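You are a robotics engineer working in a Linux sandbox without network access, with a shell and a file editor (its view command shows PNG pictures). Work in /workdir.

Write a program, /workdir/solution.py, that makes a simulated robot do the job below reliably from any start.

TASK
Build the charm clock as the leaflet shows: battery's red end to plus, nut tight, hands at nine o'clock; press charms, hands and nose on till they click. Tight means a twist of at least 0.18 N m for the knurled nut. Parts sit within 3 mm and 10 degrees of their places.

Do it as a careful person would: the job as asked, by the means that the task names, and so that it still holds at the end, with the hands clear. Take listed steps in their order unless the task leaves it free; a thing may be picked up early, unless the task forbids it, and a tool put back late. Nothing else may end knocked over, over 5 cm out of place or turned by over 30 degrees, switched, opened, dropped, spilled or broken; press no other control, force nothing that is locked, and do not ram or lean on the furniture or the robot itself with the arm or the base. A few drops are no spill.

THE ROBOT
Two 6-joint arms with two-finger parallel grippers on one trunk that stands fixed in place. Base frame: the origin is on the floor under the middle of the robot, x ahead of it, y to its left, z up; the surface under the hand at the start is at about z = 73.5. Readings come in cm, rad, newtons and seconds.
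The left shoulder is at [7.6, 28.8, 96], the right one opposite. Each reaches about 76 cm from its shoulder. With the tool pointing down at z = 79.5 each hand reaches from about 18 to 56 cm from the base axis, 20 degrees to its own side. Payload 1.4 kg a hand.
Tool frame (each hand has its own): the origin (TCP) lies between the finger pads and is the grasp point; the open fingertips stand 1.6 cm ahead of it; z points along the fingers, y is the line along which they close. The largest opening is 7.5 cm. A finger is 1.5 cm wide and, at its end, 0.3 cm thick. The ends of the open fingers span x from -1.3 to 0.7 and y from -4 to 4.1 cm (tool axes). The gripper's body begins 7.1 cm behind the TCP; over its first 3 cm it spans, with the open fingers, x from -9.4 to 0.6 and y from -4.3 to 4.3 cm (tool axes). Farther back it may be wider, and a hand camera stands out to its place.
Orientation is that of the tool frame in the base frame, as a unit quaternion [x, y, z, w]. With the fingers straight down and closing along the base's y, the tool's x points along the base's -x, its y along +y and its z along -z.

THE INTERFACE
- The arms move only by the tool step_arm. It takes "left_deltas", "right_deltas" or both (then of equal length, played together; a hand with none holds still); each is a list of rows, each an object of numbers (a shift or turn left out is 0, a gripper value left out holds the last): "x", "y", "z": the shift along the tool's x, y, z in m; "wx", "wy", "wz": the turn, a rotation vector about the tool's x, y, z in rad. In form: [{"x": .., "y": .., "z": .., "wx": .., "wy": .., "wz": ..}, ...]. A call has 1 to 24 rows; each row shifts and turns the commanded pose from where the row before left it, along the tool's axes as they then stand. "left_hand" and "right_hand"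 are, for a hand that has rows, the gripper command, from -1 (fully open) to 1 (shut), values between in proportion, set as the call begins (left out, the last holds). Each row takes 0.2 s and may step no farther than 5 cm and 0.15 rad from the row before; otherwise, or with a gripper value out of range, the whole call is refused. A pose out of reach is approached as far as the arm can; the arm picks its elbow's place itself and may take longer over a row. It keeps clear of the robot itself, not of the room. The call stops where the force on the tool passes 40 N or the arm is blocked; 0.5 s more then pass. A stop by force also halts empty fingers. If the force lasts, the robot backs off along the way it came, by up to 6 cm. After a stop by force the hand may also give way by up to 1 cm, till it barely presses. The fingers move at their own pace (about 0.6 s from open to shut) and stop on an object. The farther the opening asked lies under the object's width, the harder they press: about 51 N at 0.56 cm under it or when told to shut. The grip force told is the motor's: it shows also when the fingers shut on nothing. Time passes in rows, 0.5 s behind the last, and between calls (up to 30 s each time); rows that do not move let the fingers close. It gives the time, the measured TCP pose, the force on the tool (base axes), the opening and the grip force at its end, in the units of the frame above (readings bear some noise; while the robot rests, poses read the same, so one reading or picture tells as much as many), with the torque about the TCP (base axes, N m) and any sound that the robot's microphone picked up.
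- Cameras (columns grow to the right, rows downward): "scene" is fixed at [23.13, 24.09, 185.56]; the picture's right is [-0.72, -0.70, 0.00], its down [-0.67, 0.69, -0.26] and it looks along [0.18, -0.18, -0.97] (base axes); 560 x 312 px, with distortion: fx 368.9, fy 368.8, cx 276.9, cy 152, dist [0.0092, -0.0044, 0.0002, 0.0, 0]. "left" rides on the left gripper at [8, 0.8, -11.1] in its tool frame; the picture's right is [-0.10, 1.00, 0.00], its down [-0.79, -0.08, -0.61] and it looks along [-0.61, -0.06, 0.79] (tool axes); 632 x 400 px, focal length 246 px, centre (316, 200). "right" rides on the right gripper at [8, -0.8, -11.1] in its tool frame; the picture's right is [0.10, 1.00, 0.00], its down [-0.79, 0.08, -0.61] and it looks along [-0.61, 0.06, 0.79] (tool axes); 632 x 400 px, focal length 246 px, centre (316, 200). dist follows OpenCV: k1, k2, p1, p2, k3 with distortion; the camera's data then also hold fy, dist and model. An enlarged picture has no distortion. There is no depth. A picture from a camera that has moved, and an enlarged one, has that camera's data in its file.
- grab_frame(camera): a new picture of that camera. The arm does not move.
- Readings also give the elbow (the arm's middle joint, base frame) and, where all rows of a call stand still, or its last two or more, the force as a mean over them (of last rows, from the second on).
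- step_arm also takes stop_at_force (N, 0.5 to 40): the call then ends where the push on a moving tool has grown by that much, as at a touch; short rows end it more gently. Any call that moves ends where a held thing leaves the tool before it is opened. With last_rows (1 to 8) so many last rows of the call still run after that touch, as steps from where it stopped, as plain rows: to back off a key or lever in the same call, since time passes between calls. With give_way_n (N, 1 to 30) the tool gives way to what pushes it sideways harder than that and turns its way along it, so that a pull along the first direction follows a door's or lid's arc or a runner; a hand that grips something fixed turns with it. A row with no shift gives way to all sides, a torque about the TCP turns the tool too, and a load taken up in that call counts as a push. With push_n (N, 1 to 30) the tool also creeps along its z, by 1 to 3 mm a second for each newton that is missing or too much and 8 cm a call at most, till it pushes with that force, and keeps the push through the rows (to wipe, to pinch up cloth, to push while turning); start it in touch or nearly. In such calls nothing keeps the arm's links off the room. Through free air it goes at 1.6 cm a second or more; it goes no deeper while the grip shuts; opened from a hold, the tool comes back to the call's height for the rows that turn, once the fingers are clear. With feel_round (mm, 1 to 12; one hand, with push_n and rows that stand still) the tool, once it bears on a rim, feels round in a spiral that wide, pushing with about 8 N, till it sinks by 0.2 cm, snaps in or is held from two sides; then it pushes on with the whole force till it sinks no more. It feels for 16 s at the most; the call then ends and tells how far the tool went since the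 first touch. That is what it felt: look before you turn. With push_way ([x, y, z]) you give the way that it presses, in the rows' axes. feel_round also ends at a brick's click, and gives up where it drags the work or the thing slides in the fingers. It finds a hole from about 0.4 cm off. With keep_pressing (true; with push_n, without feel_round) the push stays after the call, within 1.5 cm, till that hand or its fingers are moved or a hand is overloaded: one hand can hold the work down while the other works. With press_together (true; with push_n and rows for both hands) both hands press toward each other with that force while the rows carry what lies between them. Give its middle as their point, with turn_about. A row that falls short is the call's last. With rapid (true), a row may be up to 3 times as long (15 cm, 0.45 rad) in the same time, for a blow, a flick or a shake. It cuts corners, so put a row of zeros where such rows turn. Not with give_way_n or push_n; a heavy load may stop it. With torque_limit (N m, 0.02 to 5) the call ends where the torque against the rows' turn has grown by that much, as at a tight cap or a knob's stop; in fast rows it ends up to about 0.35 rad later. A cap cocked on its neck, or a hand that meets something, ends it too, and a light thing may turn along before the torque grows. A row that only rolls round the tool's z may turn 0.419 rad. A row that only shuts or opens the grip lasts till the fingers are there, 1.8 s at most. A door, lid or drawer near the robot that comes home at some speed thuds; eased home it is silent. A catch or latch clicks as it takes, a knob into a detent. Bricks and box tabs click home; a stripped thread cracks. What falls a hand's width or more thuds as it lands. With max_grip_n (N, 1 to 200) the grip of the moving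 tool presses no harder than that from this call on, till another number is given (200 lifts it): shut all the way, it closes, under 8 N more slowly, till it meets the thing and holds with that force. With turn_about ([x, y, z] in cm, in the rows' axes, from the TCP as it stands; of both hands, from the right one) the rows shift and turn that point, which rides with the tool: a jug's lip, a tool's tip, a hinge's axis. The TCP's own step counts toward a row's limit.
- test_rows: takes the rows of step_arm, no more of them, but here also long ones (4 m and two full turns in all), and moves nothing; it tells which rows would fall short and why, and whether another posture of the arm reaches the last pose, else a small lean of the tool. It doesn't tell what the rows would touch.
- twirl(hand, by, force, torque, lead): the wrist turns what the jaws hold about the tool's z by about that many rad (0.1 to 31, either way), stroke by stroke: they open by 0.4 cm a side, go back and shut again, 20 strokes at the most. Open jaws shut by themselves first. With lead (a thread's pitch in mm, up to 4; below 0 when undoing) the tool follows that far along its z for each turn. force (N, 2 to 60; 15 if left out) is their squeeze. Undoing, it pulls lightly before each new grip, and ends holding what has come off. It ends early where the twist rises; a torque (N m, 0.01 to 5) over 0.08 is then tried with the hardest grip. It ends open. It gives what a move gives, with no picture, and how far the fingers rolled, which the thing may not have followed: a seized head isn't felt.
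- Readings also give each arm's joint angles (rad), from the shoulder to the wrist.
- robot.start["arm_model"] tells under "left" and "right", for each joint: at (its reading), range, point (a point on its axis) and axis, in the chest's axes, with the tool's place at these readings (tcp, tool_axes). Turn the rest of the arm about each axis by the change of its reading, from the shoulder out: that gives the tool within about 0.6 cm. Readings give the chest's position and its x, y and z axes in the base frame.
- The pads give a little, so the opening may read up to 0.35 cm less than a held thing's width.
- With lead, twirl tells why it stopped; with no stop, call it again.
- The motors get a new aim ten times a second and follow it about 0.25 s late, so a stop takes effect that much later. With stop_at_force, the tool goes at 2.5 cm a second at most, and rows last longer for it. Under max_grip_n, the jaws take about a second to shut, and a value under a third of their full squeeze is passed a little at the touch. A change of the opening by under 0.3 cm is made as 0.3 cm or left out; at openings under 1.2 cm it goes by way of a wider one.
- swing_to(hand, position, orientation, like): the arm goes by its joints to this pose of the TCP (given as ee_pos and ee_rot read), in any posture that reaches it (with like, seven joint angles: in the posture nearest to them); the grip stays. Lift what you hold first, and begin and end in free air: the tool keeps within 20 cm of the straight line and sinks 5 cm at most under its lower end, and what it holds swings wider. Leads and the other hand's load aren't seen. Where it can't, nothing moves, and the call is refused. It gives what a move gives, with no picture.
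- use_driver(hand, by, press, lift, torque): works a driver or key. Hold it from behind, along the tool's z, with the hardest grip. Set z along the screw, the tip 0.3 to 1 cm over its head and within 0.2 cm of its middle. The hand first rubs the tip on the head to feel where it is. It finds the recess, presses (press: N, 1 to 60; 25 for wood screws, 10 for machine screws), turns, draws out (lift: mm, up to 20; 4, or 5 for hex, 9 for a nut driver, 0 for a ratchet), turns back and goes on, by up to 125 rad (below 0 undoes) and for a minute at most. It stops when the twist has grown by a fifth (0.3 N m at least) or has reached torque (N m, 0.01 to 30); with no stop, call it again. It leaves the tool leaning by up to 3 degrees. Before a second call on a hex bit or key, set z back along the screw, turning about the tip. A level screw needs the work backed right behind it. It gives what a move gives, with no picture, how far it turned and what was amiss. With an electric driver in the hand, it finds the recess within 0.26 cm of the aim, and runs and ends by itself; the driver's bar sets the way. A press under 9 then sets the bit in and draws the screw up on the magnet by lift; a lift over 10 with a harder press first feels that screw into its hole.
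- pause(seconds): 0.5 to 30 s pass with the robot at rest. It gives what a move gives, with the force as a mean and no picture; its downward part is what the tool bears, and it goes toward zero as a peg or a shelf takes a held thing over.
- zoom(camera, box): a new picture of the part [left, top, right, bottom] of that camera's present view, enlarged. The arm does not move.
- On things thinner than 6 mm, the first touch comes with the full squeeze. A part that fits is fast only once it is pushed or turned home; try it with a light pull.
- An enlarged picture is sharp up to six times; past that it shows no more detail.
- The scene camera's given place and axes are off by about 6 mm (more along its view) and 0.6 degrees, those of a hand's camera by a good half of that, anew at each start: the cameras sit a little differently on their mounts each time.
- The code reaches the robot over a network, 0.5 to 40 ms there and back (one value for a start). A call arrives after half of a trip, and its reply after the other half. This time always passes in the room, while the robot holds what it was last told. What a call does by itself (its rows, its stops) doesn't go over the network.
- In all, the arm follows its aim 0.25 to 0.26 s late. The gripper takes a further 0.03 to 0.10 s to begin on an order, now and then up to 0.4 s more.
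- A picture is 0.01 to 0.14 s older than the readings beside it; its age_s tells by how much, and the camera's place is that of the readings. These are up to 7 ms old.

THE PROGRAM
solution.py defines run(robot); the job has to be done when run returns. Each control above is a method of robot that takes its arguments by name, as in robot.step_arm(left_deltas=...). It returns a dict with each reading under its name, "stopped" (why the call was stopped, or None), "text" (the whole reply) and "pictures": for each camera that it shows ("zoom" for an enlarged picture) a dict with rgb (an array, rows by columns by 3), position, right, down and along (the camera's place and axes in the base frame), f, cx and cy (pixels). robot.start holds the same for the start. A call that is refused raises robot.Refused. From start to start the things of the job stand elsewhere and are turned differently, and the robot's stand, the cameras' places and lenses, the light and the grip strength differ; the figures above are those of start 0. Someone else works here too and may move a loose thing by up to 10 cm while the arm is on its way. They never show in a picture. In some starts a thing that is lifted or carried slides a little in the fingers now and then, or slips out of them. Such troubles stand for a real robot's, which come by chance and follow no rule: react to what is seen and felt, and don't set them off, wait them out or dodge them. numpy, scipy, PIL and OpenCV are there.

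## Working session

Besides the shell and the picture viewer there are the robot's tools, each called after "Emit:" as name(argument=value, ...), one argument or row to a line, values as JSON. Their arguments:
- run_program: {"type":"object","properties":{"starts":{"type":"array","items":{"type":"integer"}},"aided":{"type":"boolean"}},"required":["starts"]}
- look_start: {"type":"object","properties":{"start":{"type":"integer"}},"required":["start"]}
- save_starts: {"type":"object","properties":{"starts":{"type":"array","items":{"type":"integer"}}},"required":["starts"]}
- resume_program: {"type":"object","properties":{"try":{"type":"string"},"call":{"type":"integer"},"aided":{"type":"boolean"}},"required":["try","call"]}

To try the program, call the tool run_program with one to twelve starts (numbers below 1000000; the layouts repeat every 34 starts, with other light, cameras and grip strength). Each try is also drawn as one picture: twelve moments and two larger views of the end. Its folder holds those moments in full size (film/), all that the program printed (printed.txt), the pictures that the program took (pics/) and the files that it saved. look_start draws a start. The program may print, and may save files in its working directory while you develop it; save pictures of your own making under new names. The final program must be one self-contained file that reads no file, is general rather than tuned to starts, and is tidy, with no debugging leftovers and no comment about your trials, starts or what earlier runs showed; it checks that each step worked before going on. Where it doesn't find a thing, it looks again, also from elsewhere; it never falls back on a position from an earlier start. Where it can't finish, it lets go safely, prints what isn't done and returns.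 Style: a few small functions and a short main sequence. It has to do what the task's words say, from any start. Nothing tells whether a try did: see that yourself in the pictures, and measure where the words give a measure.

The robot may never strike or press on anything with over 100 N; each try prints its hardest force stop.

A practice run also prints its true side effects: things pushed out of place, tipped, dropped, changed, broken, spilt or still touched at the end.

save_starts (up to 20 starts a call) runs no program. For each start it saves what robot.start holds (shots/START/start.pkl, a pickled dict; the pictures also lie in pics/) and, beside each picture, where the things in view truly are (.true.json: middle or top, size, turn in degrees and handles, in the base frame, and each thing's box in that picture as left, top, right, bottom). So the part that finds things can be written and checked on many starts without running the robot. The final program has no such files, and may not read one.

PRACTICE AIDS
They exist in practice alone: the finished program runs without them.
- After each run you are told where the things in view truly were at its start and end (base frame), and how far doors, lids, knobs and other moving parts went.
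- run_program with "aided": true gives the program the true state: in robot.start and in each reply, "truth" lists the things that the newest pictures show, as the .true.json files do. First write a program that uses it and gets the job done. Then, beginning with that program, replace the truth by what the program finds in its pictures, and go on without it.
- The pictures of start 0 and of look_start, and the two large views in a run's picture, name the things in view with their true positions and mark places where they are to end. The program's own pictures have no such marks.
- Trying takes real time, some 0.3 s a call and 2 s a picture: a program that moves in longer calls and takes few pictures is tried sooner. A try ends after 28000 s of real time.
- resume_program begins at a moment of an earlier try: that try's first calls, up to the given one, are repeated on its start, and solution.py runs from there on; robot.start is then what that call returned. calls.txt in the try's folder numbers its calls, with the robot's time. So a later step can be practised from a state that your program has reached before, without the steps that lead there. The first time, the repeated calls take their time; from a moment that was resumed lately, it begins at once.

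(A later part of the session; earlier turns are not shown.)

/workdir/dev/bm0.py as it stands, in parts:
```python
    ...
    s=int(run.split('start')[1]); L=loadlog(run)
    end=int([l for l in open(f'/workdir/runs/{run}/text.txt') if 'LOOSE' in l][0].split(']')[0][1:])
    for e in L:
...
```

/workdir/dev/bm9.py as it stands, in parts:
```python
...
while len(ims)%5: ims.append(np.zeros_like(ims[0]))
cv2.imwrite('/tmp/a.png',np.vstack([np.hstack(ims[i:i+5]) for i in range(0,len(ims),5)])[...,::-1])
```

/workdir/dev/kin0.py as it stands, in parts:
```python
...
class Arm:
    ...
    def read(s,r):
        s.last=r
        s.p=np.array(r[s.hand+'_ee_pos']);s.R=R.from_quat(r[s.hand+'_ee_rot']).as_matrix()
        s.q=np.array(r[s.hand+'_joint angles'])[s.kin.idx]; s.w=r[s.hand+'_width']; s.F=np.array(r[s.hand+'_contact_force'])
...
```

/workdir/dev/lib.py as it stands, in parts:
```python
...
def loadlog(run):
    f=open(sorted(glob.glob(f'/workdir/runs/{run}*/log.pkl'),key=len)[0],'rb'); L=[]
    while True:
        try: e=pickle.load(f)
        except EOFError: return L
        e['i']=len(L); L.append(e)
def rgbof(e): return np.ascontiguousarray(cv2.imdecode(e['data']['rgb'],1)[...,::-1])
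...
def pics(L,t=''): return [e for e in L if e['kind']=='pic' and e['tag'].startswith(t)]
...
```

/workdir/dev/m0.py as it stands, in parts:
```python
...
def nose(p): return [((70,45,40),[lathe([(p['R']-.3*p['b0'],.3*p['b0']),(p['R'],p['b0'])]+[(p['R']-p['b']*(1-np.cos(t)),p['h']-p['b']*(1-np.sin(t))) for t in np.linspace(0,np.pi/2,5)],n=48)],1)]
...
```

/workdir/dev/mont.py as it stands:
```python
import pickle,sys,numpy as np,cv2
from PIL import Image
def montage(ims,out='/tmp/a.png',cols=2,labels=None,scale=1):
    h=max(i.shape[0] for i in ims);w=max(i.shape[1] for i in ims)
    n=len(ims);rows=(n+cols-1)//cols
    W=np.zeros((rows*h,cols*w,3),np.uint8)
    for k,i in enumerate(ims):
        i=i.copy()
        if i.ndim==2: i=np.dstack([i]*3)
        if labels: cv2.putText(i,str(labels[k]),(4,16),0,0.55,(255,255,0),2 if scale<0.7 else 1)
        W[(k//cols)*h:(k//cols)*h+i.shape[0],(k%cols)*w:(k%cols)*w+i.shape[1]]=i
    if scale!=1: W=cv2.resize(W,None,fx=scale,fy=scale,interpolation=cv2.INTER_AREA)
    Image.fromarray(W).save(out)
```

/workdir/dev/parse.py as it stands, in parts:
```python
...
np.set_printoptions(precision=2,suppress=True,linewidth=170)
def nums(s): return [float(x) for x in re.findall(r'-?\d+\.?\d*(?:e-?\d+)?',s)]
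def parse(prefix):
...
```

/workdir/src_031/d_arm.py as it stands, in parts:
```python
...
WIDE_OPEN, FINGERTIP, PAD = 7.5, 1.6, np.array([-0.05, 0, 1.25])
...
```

```bash
cd /workdir; awk -F'[][]' '$2>=431 && $2<=545' runs/031_start1/text.txt | grep -v -E "near|down|clock" | cut -c1-170; echo; awk -F'[][]' '$2>=1035 && $2<=1185' runs/031_start0/text.txt | grep -E "route|MISS|TROUBLE|press|held|gripped" | cut -c1-150
```

```text
[431] truth [([50.9, 18.2, 77.8], [77.2, 78.3], -90.0, 0)] [50.83 18.23 77.22] -90.34
[431] SNAP green bear
[431] STEP 4 blue bear
[431] route blue bear [32.23 -1.82] 0.82 right final pitch 24.0 width 3.17
[435] hover blue bear 0.99 0.53 0.98 [-0.1   0.45 -0.06] 0.11 z -0.06
[438]    round 0.96 by reading [-0.32 -0.21 -0.24] seen [-0.32 -0.21 -0.2 ]
[442]    round 0.97 by reading [-0.   -0.12  0.07] seen [ 0.21 -0.03  0.09]
[445] gripped 3.09 3.17 [ 0.23 -0.02  0.1 ] 49.0
[446] held blue bear [0.97] [ 0.    0.09  0.03  0.04 -0.1   3.64] 3.09
[446]    grasp error [ 0.   -0.19  0.06] tips 0.62
[451] held blue bear [0.91] [-0.    0.01 -0.02 -0.52 -0.03 -0.02] 3.09
[456]    touch [ 1.7 -1.4  1.  -0.4 -0.1 -0.2] F [-0.9, 0.3, 9.6] 
[457]    MISS blue bear right aim [0. 0.] miss [-0.66 -1.71  2.8 ] tips 0.64
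[458]    press 8 [-3.3, -1.6, 12.1] False
[459]    press 16 [-2.4, -1.4, 20.3] False
[460]    press 22 [-1.7, 0.9, 25.1] False
[461]    >> stopped in row 8 (right hand): the force on the tool passed its limit at 40 N (the readings are from after the stop); the commanded pose is now the measured o
[465] held blue bear [0.76] [ 0.01  0.09  0.19 -0.33 -1.04  2.25] 3.12
[469]    touch [ 0.3 -1.6  0.1 -0.2 -0.2 -0. ] F [-1.0, 0.8, 10.0] 
[473]    MISS blue bear right aim [0.33 0.85] miss [-1.53 -0.27  0.05] tips 0.44
[474]    press 8 [0.1, 0.9, 10.2] False
[475]    press 16 [-0.9, -0.6, 21.5] False
[476]    press 22 [-0.4, 1.3, 24.6] False
[481] held blue bear [0.6] [-0.02  0.14  0.06 -0.58  0.09 -6.09] 3.09
[485]    touch [-0.6 -0.9 -0.3  0.1 -0.1  0.3] F [-0.6, 1.2, 6.9] 
[486]    MISS blue bear right aim [1.09 0.99] miss [-0.04  0.3   1.29] tips 0.37
[487]    press 8 [-0.7, -0.7, 13.4] False
[488]    press 16 [-0.2, -0.4, 21.5] False
[489]    press 22 [-1.2, -1.8, 25.3] False
[494] held blue bear [0.63] [-0.   -0.03  0.03 -0.65  0.21 -0.15] 3.09
[497]    touch [ 0.7 -0.7  0.2 -0.1 -0.6  0.4] F [-0.2, -0.1, 4.8] 
[498]    MISS blue bear right aim [1.11 0.83] miss [ 0.12 -0.75  1.64] tips 0.34
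[499]    press 8 [-1.1, -0.1, 11.0] False
[500]    press 16 [-0.2, 0.6, 20.0] False
[501]    press 22 [0.2, -3.0, 25.7] False
[506] held blue bear [0.62] [ 0.   -0.02  0.04 -0.65  0.    0.09] 3.09
[506] TROUBLE the blue bear has slid too deep between the fingers
[510] held blue bear [0.44, 0.46, 0.49, 0.49] [ 0.01 -0.04  0.02 -0.61 -0.26  1.05] 3.09
[511] put [ 0.16 -0.05 -0.11] [0.5, 0.2, 1.5]
[518] route blue bear [32.16  5.95] 0.02 left final pitch 0.0 width 3.17
[520] hover blue bear 0.94 0.38 0.94 [-0.03 -0.04  0.02] 1.47 z 0.02
[523]    round 0.83 by reading [-0.04  0.05 -0.06] seen [-0.1   0.    0.02]
[526] gripped 3.12 3.17 [-0.22  0.04  0.03] 47.5
[527] held blue bear [0.82] [-0.    0.04 -0.06 -0.56 -0.13  0.78] 3.12
[527]    grasp error [ 0.   -0.12  0.08] tips 0.63
[531] held blue bear [0.82] [-0.01 -0.01  0.03  0.05 -0.04 -0.81] 3.12
[536]    touch [-0.1 -1.   0.4 -0.   0.2 -0.3] F [0.2, 0.2, 9.9] 
[537]    MISS blue bear left aim [0. 0.] miss [-0.2  -0.42  1.6 ] tips 0.6
[538]    press 8 [1.0, -0.4, 14.8] False
[539]    press 16 [-1.0, 1.5, 19.0] True
[545] truth [([42.6, 9.9, 77.8], [77.2, 78.3], -90.0, 0)] [42.36  9.83 77.18] -90.5
[545] SNAP blue bear
[545] STEP 5 yellow bear

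[1035] route nose [27.6  -9.08] 0.02 left final pitch 0.0 width 1.74
[1045] gripped 1.64 1.74 [-0.04  0.1   0.2 ] 44.1
[1046] held nose [0.66] [-0.01  0.    0.03  0.02 -0.01  0.39] 1.64
[1050] held nose [0.81] [-0.04  0.04  0.09  0.01  0.07  0.55] 1.64
[1056]    MISS nose left aim [0. 0.] miss [ 1.84 -2.95  8.8 ] tips 0.37
[1061] held nose [0.85] [-0.01  0.    0.02 -0.06  0.09  0.27] 1.64
[1066]    MISS nose left aim [-0.92  1.  ] miss [-0.5   0.02  8.94] tips 0.35
[1071] held nose [0.85] [ 0.    0.    0.   -0.    0.02 -0.27] 1.64
[1076]    MISS nose left aim [-0.67  0.99] miss [-0.76 -1.05  8.84] tips 0.35
[1081] held nose [0.88] [-0.    0.    0.   -0.02  0.05  0.21] 1.64
[1086]    MISS nose left aim [-0.29  1.52] miss [-0.57 -0.85  8.9 ] tips 0.34
[1091] held nose [0.82] [ 0.01 -0.01 -0.01 -0.04  0.02  0.78] 1.64
[1096]    MISS nose left aim [-0.    1.94] miss [-0.36  1.04  8.85] tips 0.36
[1101] held nose [0.84] [-0.02  0.01  0.03 -0.    0.08  0.54] 1.64
[1106]    MISS nose left aim [0.18 1.42] miss [-0.28  0.07  9.09] tips 0.33
[1111] held nose [0.82] [ 0.02 -0.01 -0.04  0.    0.    0.87] 1.64
[1116]    MISS nose left aim [0.32 1.39] miss [0.64 0.21 8.86] tips 0.36
[1121] held nose [0.9] [-0.02  0.02  0.05  0.09 -0.01  0.6 ] 1.64
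[1126]    MISS nose left aim [-0.    1.28] miss [-0.49 -0.94  9.26] tips 0.31
[1131] held nose [0.79] [ 0.01 -0.   -0.03 -0.01  0.01  0.17] 1.64
[1137]    MISS nose left aim [0.24 1.75] miss [ 0.92 -0.41  9.01] tips 0.34
[1140] TROUBLE the nose does not go on
[1142] held nose [0.37, 0.41, 0.36, 0.39] [-0.02  0.01 -0.02 -0.01 -0.03  0.4 ] 1.64
[1148] route nose [29.82  6.25] 0.02 left final pitch 0.0 width 1.74
[1156] gripped 1.64 1.74 [-0.18 -0.01  0.08] 47.9
[1157] held nose [0.7] [-0.02  0.02  0.02  0.02 -0.    0.79] 1.64
[1162] held nose [0.82] [-0.01  0.04  0.07 -0.    0.11  0.94] 1.64
[1167]    MISS nose left aim [0. 0.] miss [-0.87 -0.98  7.78] tips 0.31
[1172] held nose [0.83] [-0.    0.    0.01 -0.01  0.01  0.33] 1.64
[1178]    MISS nose left aim [0.44 0.49] miss [1.81 0.37 3.32] tips 0.3
[1179]    press 8 [-1.3, 1.1, 12.9] True
```

```bash
cd /workdir/dev; cat > q9.py <<'E'
from lib import *
import re
nums=lambda s:[float(x) for x in re.findall(r'-?\d+\.?\d*',s)]
for name in sys.argv[1].split(','):
  for run in sorted(glob.glob('/workdir/runs/0[23][0-9]_start*')):
    if not any(k in run for k in sys.argv[2].split(',')): continue
    try: T=open(run+'/text.txt').read().split('\n')
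    except: continue
    M=[(i,l) for i,l in enumerate(T) if 'MISS '+name in l]
    if not M: continue
    L=loadlog(run.split('/')[-1]); byc={e['call']:e for e in L}; out=[]
    for i,l in M:
        c=int(l[1:l.index(']')]); m=np.array(nums(l[l.index('miss'):])[:3]); e=byc[c]; cam=(e['pose']@e['lens'])[:3,3]; pad=(e['pose']@np.r_[PAD,1])[:3]
        ray=cam-pad; d=ray[:2]/norm(ray[:2]); ok='press' in T[i+1] and any('True' in x for x in T[i+1:i+4] if 'press' in x) or 'clock' in T[i+1] and ('truth' in T[i+2])
        out.append(f"({m[:2]@d:.1f},{m[1]*d[0]-m[0]*d[1]:.1f},{m[2]:.1f}){'*' if ok else ''}")
    hz=[l.split()[-1] for l in T if 'hover '+name in l]
    print(name,run[-12:].lstrip('s/'),'slope',round(norm(ray[:2])/ray[2],2),'z',hz[-2:],' '.join(out))
E
python q9.py "nose,minute hand,hour hand" 027,028,029,031
```

```text
nose 029_start4 slope 0.52 z ['-0.03'] (-0.0,0.1,-2.0)*
nose 029_start6 slope 1.27 z ['0.18'] (-4.4,-2.1,6.6) (2.0,-0.3,2.9)*
nose 029_start7 slope 0.63 z ['-0.07', '0.08'] (0.4,-0.9,1.9)*
nose 029_start8 slope 1.02 z ['0.12'] (-0.7,-3.1,7.0) (1.6,0.1,3.1)*
nose 031_start0 slope 0.63 z ['0.15', '0.11'] (1.1,3.3,8.8) (0.3,-0.4,8.9) (1.3,0.1,8.8) (1.0,0.1,8.9) (-0.6,-0.9,8.8) (0.1,-0.3,9.1) (-0.6,0.3,8.9) (1.0,0.3,9.3) (-0.3,1.0,9.0) (-1.3,-0.3,7.8) (1.7,-0.8,3.3)*
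nose 031_start12 slope 1.54 z ['0.26'] (-2.7,0.8,7.7) (-1.9,-0.1,7.6) (-2.8,0.0,7.6) (1.9,0.3,2.8)*
nose 031_start5 slope 0.99 z ['0.1', '0.12'] (-1.3,-0.5,8.0) (-2.7,-0.5,8.5) (-0.2,0.6,8.2) (-0.1,-0.6,8.4) (-0.5,0.4,8.5) (0.2,0.5,8.5) (2.8,-0.3,2.7)*
nose 031_start9 slope 0.43 z ['-0.35', '-0.29'] (1.5,7.6,5.0) (1.4,-0.3,1.9)*
minute hand 029_start4 slope 0.81 z ['-0.05', '0.04'] (0.3,0.7,1.6)*
minute hand 029_start6 slope 1.28 z ['0.05'] (-1.0,-0.2,0.5)*
minute hand 029_start7 slope 0.62 z ['-0.05', '0.02'] (0.4,-2.7,14.1) (-3.6,2.6,14.1) (1.8,-0.3,13.8) (-0.6,0.1,0.1)*
minute hand 029_start8 slope 1.03 z ['0.04', '-0.06'] (-0.5,0.2,0.5)*
minute hand 031_start0 slope 0.84 z ['0.11', '-0.05'] (-0.5,0.5,0.3)*
minute hand 031_start12 slope 0.79 z ['-0.0', '0.04'] (-0.6,0.3,0.3)*
minute hand 031_start5 slope 1.0 z ['0.09', '0.12'] (-3.2,0.1,16.3) (0.9,-0.3,2.7)*
minute hand 031_start9 slope 1.29 z ['-0.14', '0.04'] (1.0,0.3,2.2)*
hour hand 029_start4 slope 0.83 z ['-0.08', '0.05'] (-0.3,-0.4,1.0)*
hour hand 029_start6 slope 0.66 z ['-0.04', '-0.01'] (0.3,0.3,0.7)*
hour hand 029_start7 slope 0.65 z ['-0.37', '-0.06'] (2.4,0.3,22.6) (-0.7,0.1,-0.1)*
hour hand 029_start8 slope 1.61 z ['-0.12'] (-0.9,0.2,0.3)*
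hour hand 031_start0 slope 0.86 z ['-0.24'] (-0.4,-0.4,-0.5)*
hour hand 031_start12 slope 0.65 z ['-0.06', '-0.07'] (-0.5,-0.2,0.3)*
hour hand 031_start5 slope 1.19 z ['-0.02', '-0.01'] (-0.7,0.0,-0.1)*
hour hand 031_start9 slope 0.39 z ['-0.15', '-0.02'] (0.3,-0.4,0.5)*
```

```bash
cd /workdir/dev; cat > q10.py <<'E'
from lib import *
S=[]
for run in '029_start4 029_start6 029_start7 029_start8 031_start0 031_start12 031_start5 031_start9'.split():
    T=open(f'/workdir/runs/{run}/text.txt').read().split('\n'); c0=[int(l[1:l.index(']')]) for l in T if 'STEP 17' in l][0]
    L=loadlog(run)
    for e in pics(L):
        if e['call']>c0 and e['tag'] in('hover','round','held','after','clock'): S.append(dict(run=run,**{k:e[k] for k in('call','tag','side','pose','lens','opening','data','truth')}))
pickle.dump(S,open('/tmp/nose.pkl','wb'))
ims=[]
for run in sorted({e['run'] for e in S}):
    for tg,k in(('round',0),('held',1),('after',0)):
        e=[e for e in S if e['run']==run and e['tag']==tg][k]; im=rgbof(e)[60:340,176:456]
        im=np.ascontiguousarray((255*(im/255.)**0.6).astype(np.uint8)); cv2.putText(im,f"{run} {e['call']} {tg}",(2,12),0,0.4,(255,0,0)); ims.append(im)
cv2.imwrite('/tmp/a.png',np.vstack([np.hstack(ims[i:i+6]) for i in range(0,len(ims),6)])[...,::-1])
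E
python q10.py
```

```text
(no output)
```

View /tmp/a.png

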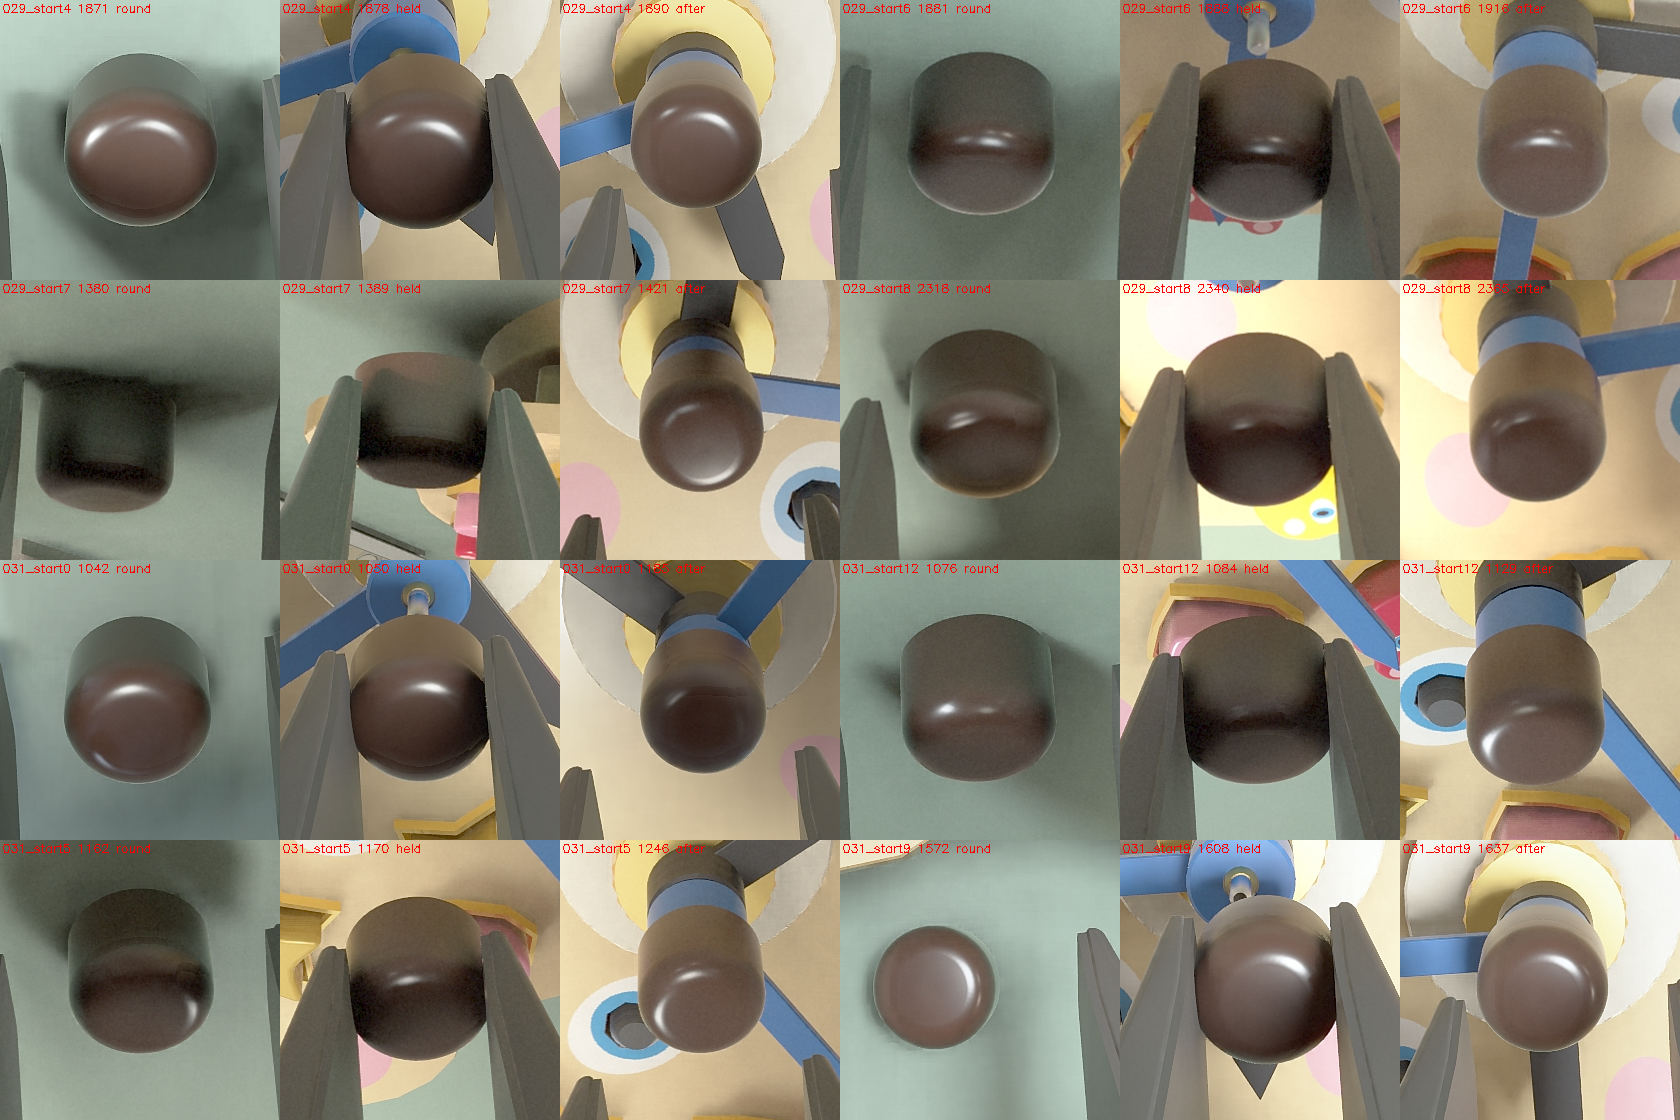

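```bash
cd /workdir; wc -l src/*; cat src/a_geometry.py src/b_models.py
```

```text
   78 src/a_geometry.py
  247 src/b_models.py
  262 src/c_vision.py
  226 src/d_arm.py
   88 src/e_calibrate.py
  201 src/f_bench.py
   94 src/g_plan.py
  178 src/h_handle.py
  154 src/i_fit.py
   42 src/j_main.py
 1570 total
"""Builds the charm clock in the leaflet's order: battery, dial, nut, bears, hearts, stars, hands, nose.

Parts are found by matching solid models to the pictures. Each arm calibrates itself on the clock's base,
and every fit is steered by the hand camera. Lengths are in cm, poses are 4 x 4 matrices in the base frame.
"""
from collections import namedtuple
from dataclasses import dataclass

import cv2
import numpy as np
from numpy.linalg import inv, norm
from scipy import ndimage
from scipy.optimize import least_squares
from scipy.spatial.transform import Rotation

TABLE = 73.5


class Trouble(Exception):
    """A step did not work out."""


# ---------------------------------------------------------------- geometry

def turn(axis, angle):
    """Pose(s) that turn about the x, y or z axis (0, 1, 2)."""
    angle = np.asarray(angle, float)
    pose = np.tile(np.eye(4), angle.shape + (1, 1))
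    i, j = (axis + 1) % 3, (axis + 2) % 3
    pose[..., i, i] = pose[..., j, j] = np.cos(angle)
    pose[..., j, i], pose[..., i, j] = np.sin(angle), -np.sin(angle)
    return pose


def shift(x=0.0, y=0.0, z=0.0):
    pose = np.eye(4)
    pose[:3, 3] = x, y, z
    return pose


def flat(x, y, z, yaw):
    return shift(x, y, z) @ turn(2, yaw)


def twist(six):
    """The pose for a shift and a rotation vector."""
    pose = shift(*six[:3])
    pose[:3, :3] = Rotation.from_rotvec(six[3:]).as_matrix()
    return pose


def untwist(pose):
    return np.concatenate([pose[..., :3, 3], Rotation.from_matrix(pose[..., :3, :3]).as_rotvec()], -1)


def carry(pose, points):
    """Points moved by one pose, or by each of many."""
    if pose.ndim == 2:
        return np.asarray(points) @ pose[:3, :3].T + pose[:3, 3]
    return np.asarray(points) @ pose[..., :3, :3].swapaxes(-1, -2) + pose[..., None, :3, 3]


def yaw_of(pose):
    return np.arctan2(pose[1, 0] - pose[0, 1], pose[0, 0] + pose[1, 1])


def lean_of(pose):
    return np.arccos(np.clip(pose[2, 2], -1, 1))


def wrap(angle, period=2 * np.pi):
    return (angle + period / 2) % period - period / 2


def apart(a, b):
    return norm(a[:2, 3] - b[:2, 3])


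# ---------------------------------------------------------------- solid models
# A model is a list of layers, painted in order. A layer is a union of convex point clouds of one colour.

Layer = namedtuple('Layer', 'colour pieces traced', defaults=[True])

MAT, WOOD, TAN, BLACK = (150, 175, 150), (206, 174, 119), (248, 220, 155), (59, 58, 54)
GOLD, WHITE, ROSE, IRIS = (192, 157, 66), (258, 260, 234), (278, 196, 198), (100, 160, 212)
RED, GREEN, BLUE, YELLOW, PINK = (215, 45, 65), (80, 152, 85), (56, 128, 207), (245, 215, 70), (240, 165, 192)
BASE_TOP, DIAL_SEAT, DIAL_FACE, MUZZLE_TOP, RIM_HEIGHT = 1.14, 3.06, 0.6, 1.69, 0.28
SHAFT = ((0.394, 5.56), (0.304, 6.35), (0.217, 7.35), (0.141, 8.22))
BATTERY_Y, RING = -5.58, 8.3
# Sections through a finger: tool z, least and greatest x, thickness.
FINGER = np.array([[1.6, -0.39, 0.49, 0.24], [1.48, -0.75, 0.615, 0.275], [-1.15, -2.67, 0.615, 0.75], [-5.2, -5.45, 0.615, 2.44]])


def oval(a, b=None, x=0.0, y=0.0, power=1.0, count=32):
    angle = np.arange(count) * 2 * np.pi / count
    unit = np.c_[np.cos(angle), np.sin(angle)]
    return np.sign(unit) * abs(unit) ** power * [a, b or a] + [x, y]


def prism(outline, *heights):
    return np.vstack([np.c_[outline, np.full(len(outline), z)] for z in heights])


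def block(x0, x1, y0, y1, *heights):
    return prism([[x0, y0], [x1, y0], [x1, y1], [x0, y1]], *heights)


def lathe(*profile, x=0.0, y=0.0, count=32):
    return np.vstack([prism(oval(r, r, x, y, count=count), z) for r, z in profile])


def bevelled(outline, low, high, bevel):
    outline = np.asarray(outline, float)
    along = np.roll(outline, -1, 0) - np.roll(outline, 1, 0)
    outward = along[:, ::-1] * [1, -1] / norm(along, axis=1, keepdims=True) * bevel
    return np.vstack([prism(outline - (1 - np.cos(a)) * outward, low + bevel * (1 - np.sin(a)), high - bevel * (1 - np.sin(a)))
                      for a in np.radians([0, 25, 50, 90])])


def mirrored(half):
    return np.vstack([half, np.multiply(half[::-1], [-1, 1])])


def pair(piece):
    return [piece, piece * [-1, 1, 1]]


def moved(model, pose):
    return [layer._replace(pieces=[carry(pose, piece) for piece in layer.pieces]) for layer in model]


def points_of(model):
    return np.vstack([piece for layer in model for piece in layer.pieces])


def shaft_model(low):
    lows = [low] + [top for _, top in SHAFT]
    colours = ((163, 140, 66), (150, 148, 128), (163, 140, 66), (137, 135, 110))
    return [Layer(colour, [lathe((r, max(z, low)), (r, top))])
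            for colour, z, (r, top) in zip(colours, lows, SHAFT) if top > low]


def base_model():
    top, y = BASE_TOP, BATTERY_Y
    corners = np.vstack([oval(0.3, 0.3, i, j, count=12) for i in (-2.49, 2.49) for j in (-2.49, 2.49)])
    black = [bevelled(cv2.convexHull(corners.astype(np.float32))[:, 0], top, DIAL_SEAT, 0.29)]
    black += pair(lathe((0.78, top), (0.78, DIAL_SEAT), x=3.6, y=3.0))
    black += pair(lathe((0.48, top), (0.48, 3.78), (0.29, 3.97), x=3.6, y=3.0))
    black += pair(block(2.63, 2.91, y - 1.06, y + 1.06, top, 2.0))
    for side in (-1, 1):
        black += pair(block(1.32, 2.91, y + side * 0.78, y + side * 1.06, top, 2.0))
    posts = [lathe((0.6, top), (0.6, DIAL_SEAT), x=i, y=j) for i in (-5.9, 5.9) for j in (-5.9, 5.9)]
    minus, plus = pair(block(-4.21, -3.36, y - 0.09, y + 0.09, top))
    return [Layer(WOOD, [lathe((9.37, 0), (9.37, top), count=96)]),
            Layer((191, 80, 62), [plus, block(3.69, 3.88, y - 0.42, y + 0.42, top)]), Layer(BLACK, [minus]),
            Layer(WOOD, posts, False), Layer(BLACK, black)] + shaft_model(DIAL_SEAT)


def dial_model():
    face, disc = DIAL_FACE, oval(10.56, count=120)
    brow = pair(prism([[0, 0], [10.2, 2.8], [9.9, 5.6], [5.7, 9.7], [4.0, 9.8]], 0, face))
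    ears = pair(prism(oval(2.6, 2.6, 8.05, 8.05), 0, face))
    return [Layer(TAN, [prism(np.vstack([disc[55:], disc[:6]]), 0, face), prism(disc[23:38], 0, face)]),
            Layer(TAN, brow + ears + [prism(np.vstack([disc[23:38] * 0.99, [[-8, 0], [8, 0]]]), face)], False),
            Layer(ROSE, pair(prism(oval(1.3, 1.3, 8.49, 8.49), face)) + pair(prism(oval(1.11, 0.81, 4.4, -1.6), face))),
            Layer(WHITE, pair(prism(oval(1.41, 1.11, 3.6, 3.0), face))),
            Layer(IRIS, pair(prism(oval(0.85, 0.85, 3.6, 3.0), face))),
            Layer(BLACK, pair(prism(oval(0.56, 0.56, 3.6, 3.0), face)), False),
            Layer(WHITE, [lathe((2.28, face), (2.28, MUZZLE_TOP), count=64)]),
            Layer(BLACK, [lathe((0.43, MUZZLE_TOP))])]


def bear_model(colour):
    head = mirrored([[0.02, -1.22], [0.42, -1.21], [0.84, -1.12], [1.2, -0.94], [1.46, -0.69], [1.57, -0.39],
                     [1.615, -0.08], [1.56, 0.21], [1.46, 0.52], [1.23, 0.79], [0.87, 0.98], [0.42, 1.04], [0.02, 1.07]])
    top = 1.11
    body = [bevelled(head, 0, top, 0.125)] + pair(bevelled(oval(0.46, 0.52, 1.153, 0.868, count=24), 0, top, 0.125))
    spots = pair(prism(oval(0.217, 0.217, 1.197, 1.012), top)) + pair(prism(oval(0.28, 0.237, 1.062, -0.46), top))
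    return [Layer(colour, body), Layer((245, 215, 220), spots),
            Layer(WHITE, pair(prism(oval(0.386, 0.266, 0.686, 0.175), top))),
            Layer(IRIS, pair(prism(oval(0.17, 0.25, 0.686, 0.175), top)), False)]


def heart_model():
    half = [[-0.03, -1.27], [0.09, -1.26], [0.31, -1.12], [0.64, -0.78], [0.96, -0.47], [1.19, -0.2], [1.32, 0.04],
            [1.4, 0.325], [1.38, 0.64], [1.21, 0.91], [0.95, 1.1], [0.625, 1.105], [0.355, 0.98], [0.145, 0.83],
            [0.045, 0.6], [-0.4, -0.1], [-0.3, -0.9]]
    return [Layer(PINK, pair(bevelled(half, 0, 1.11, 0.125)))]


def star_model():
    flanks = [[0.45, 0], [0.405, 0.8], [0.126, 1.38], [0.044, 1.472], [0.01, 1.502]], [[0.5, 0], [0.589, 0.6], [0.317, 0.95]]
    rays = [bevelled(mirrored(flank), 0, 1.085, 0.1) for flank in flanks]
    return [Layer(GOLD, [carry(turn(2, k * 2 * np.pi / 5), ray) for k in range(5) for ray in rays])]


def hand_model(colour, length, half_width, hole):
    blade = mirrored([[half_width, 0.3], [half_width, length - 0.77], [0.001, length]])
    return [Layer(colour, [prism(blade, 0.035, 0.18), lathe((0.742, 0), (0.742, 0.8))]),
            Layer(tuple(np.multiply(colour, 0.4)), [lathe((hole, 0.8))], False)]


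def nose_model():
    angle = np.radians(np.arange(0, 91, 15))
    return [Layer((75, 48, 42), [lathe((0.87, 0), *zip(0.41 + 0.46 * np.cos(angle), 0.915 + 0.39 * np.sin(angle)))])]


def battery_model():
    cell = [Layer(GREEN, [lathe((0.69, -2.45), (0.69, 1.33))]), Layer((175, 60, 52), [lathe((0.69, 1.33), (0.69, 2.45))])]
    return moved(cell, shift(z=0.7) @ turn(1, np.pi / 2))


def finger_model(opening):
    """The fingers and the gripper's body in the tool frame."""
    def slab(*levels):
        return np.vstack([block(x0, x1, opening / 2, opening / 2 + thick, z) for z, x0, x1, thick in levels])
    tip, root = slab(*FINGER[:3]), slab(*FINGER[2:])
    return [Layer(BLACK, [tip, tip * [1, -1, 1], root, root * [1, -1, 1]]),
            Layer(BLACK, [block(-9.4, 1.0, -6.5, 6.5, -6.6, -11)], False)]


# A grip: the heading across the jaws and its middle in the part's frame, the width there, the fingertips' height,
# and a cost (from 3 up it only serves to fetch the part).
Grip = namedtuple('Grip', 'heading x y width tip cost')
# A kind of part. Charms have a least height for the fingertips, which must stay above the rims on the dial.
Kind = namedtuple('Kind', 'model symmetry grips least_tip', defaults=[-1.0])


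def both_ways(*grips):
    return [grip._replace(heading=np.radians(grip.heading + half)) for grip in grips for half in (0, 180)]


def any_way(width, tip, cost, y=0.0):
    return both_ways(*[Grip(heading, 0, y, width, tip, cost) for heading in range(0, 180, 15)])


BEAR_GRIPS = both_ways(Grip(90, 0, 0.1, 3.17, 0.56, 0), Grip(0, 0, -0.1, 2.4, 0.56, 0.5)) + any_way(3.3, 0.3, 4)
HEART_GRIPS = both_ways(Grip(135, 0.28, 0.04, 2.4, 0.56, 0), Grip(45, -0.28, 0.04, 2.4, 0.56, 0),
                        Grip(90, 0, 0.4, 2.8, 0.56, 0.7)) + any_way(2.7, 0.3, 4, 0.1)
STAR_GRIPS = both_ways(*[Grip(90 + a, -0.46 * np.sin(np.radians(a)), 0.46 * np.cos(np.radians(a)), 2.85, 0.56, 0)
                         for a in range(0, 360, 72)])
HAND_GRIPS = both_ways(*[Grip(90 + a, 0, 0, 1.48, 0.25, abs(a) / 30) for a in (-20, -10, 0, 10, 20)]) + any_way(1.48, 0.33, 5)
BATTERY_GRIPS = both_ways(Grip(0, 0, 0, 1.38, 0.3, 0), Grip(90, 0, 0, 4.9, 0.3, 3),
                          *[Grip(a, 0, 0, 2.0, 0.3, 3 + abs(a) / 20) for a in (-45, -30, -15, 15, 30, 45)])
KINDS = {
    'base': Kind(base_model(), 1, []),
    'battery': Kind(battery_model(), 1, BATTERY_GRIPS),
    'dial': Kind(dial_model(), 1, any_way(4.56, 0.9, 0)),
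    'nut': Kind([Layer(GOLD, [lathe((1.255, 0), (1.255, 0.9), count=48)]), Layer((70, 55, 25), [lathe((0.425, 0.9))])],
                24, any_way(2.5, 0.3, 0)),
    'green bear': Kind(bear_model(GREEN), 1, BEAR_GRIPS, 0.38),
    'blue bear': Kind(bear_model(BLUE), 1, BEAR_GRIPS, 0.38),
    'yellow bear': Kind(bear_model(YELLOW), 1, BEAR_GRIPS, 0.38),
    'red bear': Kind(bear_model(RED), 1, BEAR_GRIPS, 0.38),
    'heart': Kind(heart_model(), 1, HEART_GRIPS, 0.38),
    'star': Kind(star_model(), 5, STAR_GRIPS, 0.38),
    'hour hand': Kind(hand_model((54, 53, 50), 4.19, 0.395, 0.31), 1, HAND_GRIPS),
    'minute hand': Kind(hand_model((66, 118, 195), 6.15, 0.274, 0.23), 1, HAND_GRIPS),
    'nose': Kind(nose_model(), 24, any_way(1.74, 0.35, 0)),
}


@dataclass(eq=False)
class Thing:
    """A thing, with the share of its outline and the likeness of its colours where it was seen."""
    name: str
    pose: np.ndarray
    share: float = 0.0
    likeness: float = 0.0

    @property
    def score(self):
        return self.share + self.likeness

    @property
    def model(self):
        return KINDS[self.name].model

    @property
    def layers(self):
        return moved(self.model, self.pose)

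    @property
    def middle(self):
        points = points_of(self.model)
        return carry(self.pose, (points.min(0) + points.max(0)) / 2)

    @property
    def radius(self):
        return norm(points_of(self.model)[:, :2], axis=1).max()

    def overlaps(self, other):
        return norm((self.middle - other.middle)[:2]) < 2.2

    def turns(self):
        """The poses in which it looks the same as now."""
        symmetry = KINDS[self.name].symmetry
        return self.pose @ turn(2, np.arange(symmetry) * 2 * np.pi / symmetry)


# ---------------------------------------------------------------- the leaflet

# A step: the part, its place on the base, how far above that it may first touch and where it rests unpressed,
# whether it has to click, and from how far aside it still finds its way in.
Step = namedtuple('Step', 'name place entry rest clicks slack', defaults=[0.8])


def charm(name, hour):
    angle = hour * np.pi / 6
    return Step(name, shift(RING * np.sin(angle), RING * np.cos(angle), DIAL_SEAT + DIAL_FACE), RIM_HEIGHT, 0, True, 0.19)


def on_shaft(name, height, rest, clicks, yaw=0.0):
    return Step(name, flat(0, 0, height, yaw), SHAFT[-1][1] - height, rest, clicks)


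STEPS = [Step('battery', shift(0, BATTERY_Y, BASE_TOP), 0.9, 0.45, True),
         on_shaft('dial', DIAL_SEAT, 0, False), on_shaft('nut', DIAL_SEAT + MUZZLE_TOP, 0.45, False),
         charm('green bear', 9), charm('blue bear', 6), charm('yellow bear', 3), charm('red bear', 12),
         *[charm('heart', hour) for hour in (11, 1, 5, 7)], *[charm('star', hour) for hour in (10, 2, 4, 8)],
         on_shaft('hour hand', 5.9, 0, True, np.pi / 2), on_shaft('minute hand', 6.8, 0, True),
         on_shaft('nose', 7.7, 0, True)]
FINISHED = [layer for step in STEPS for layer in Thing(step.name, step.place).layers]
```

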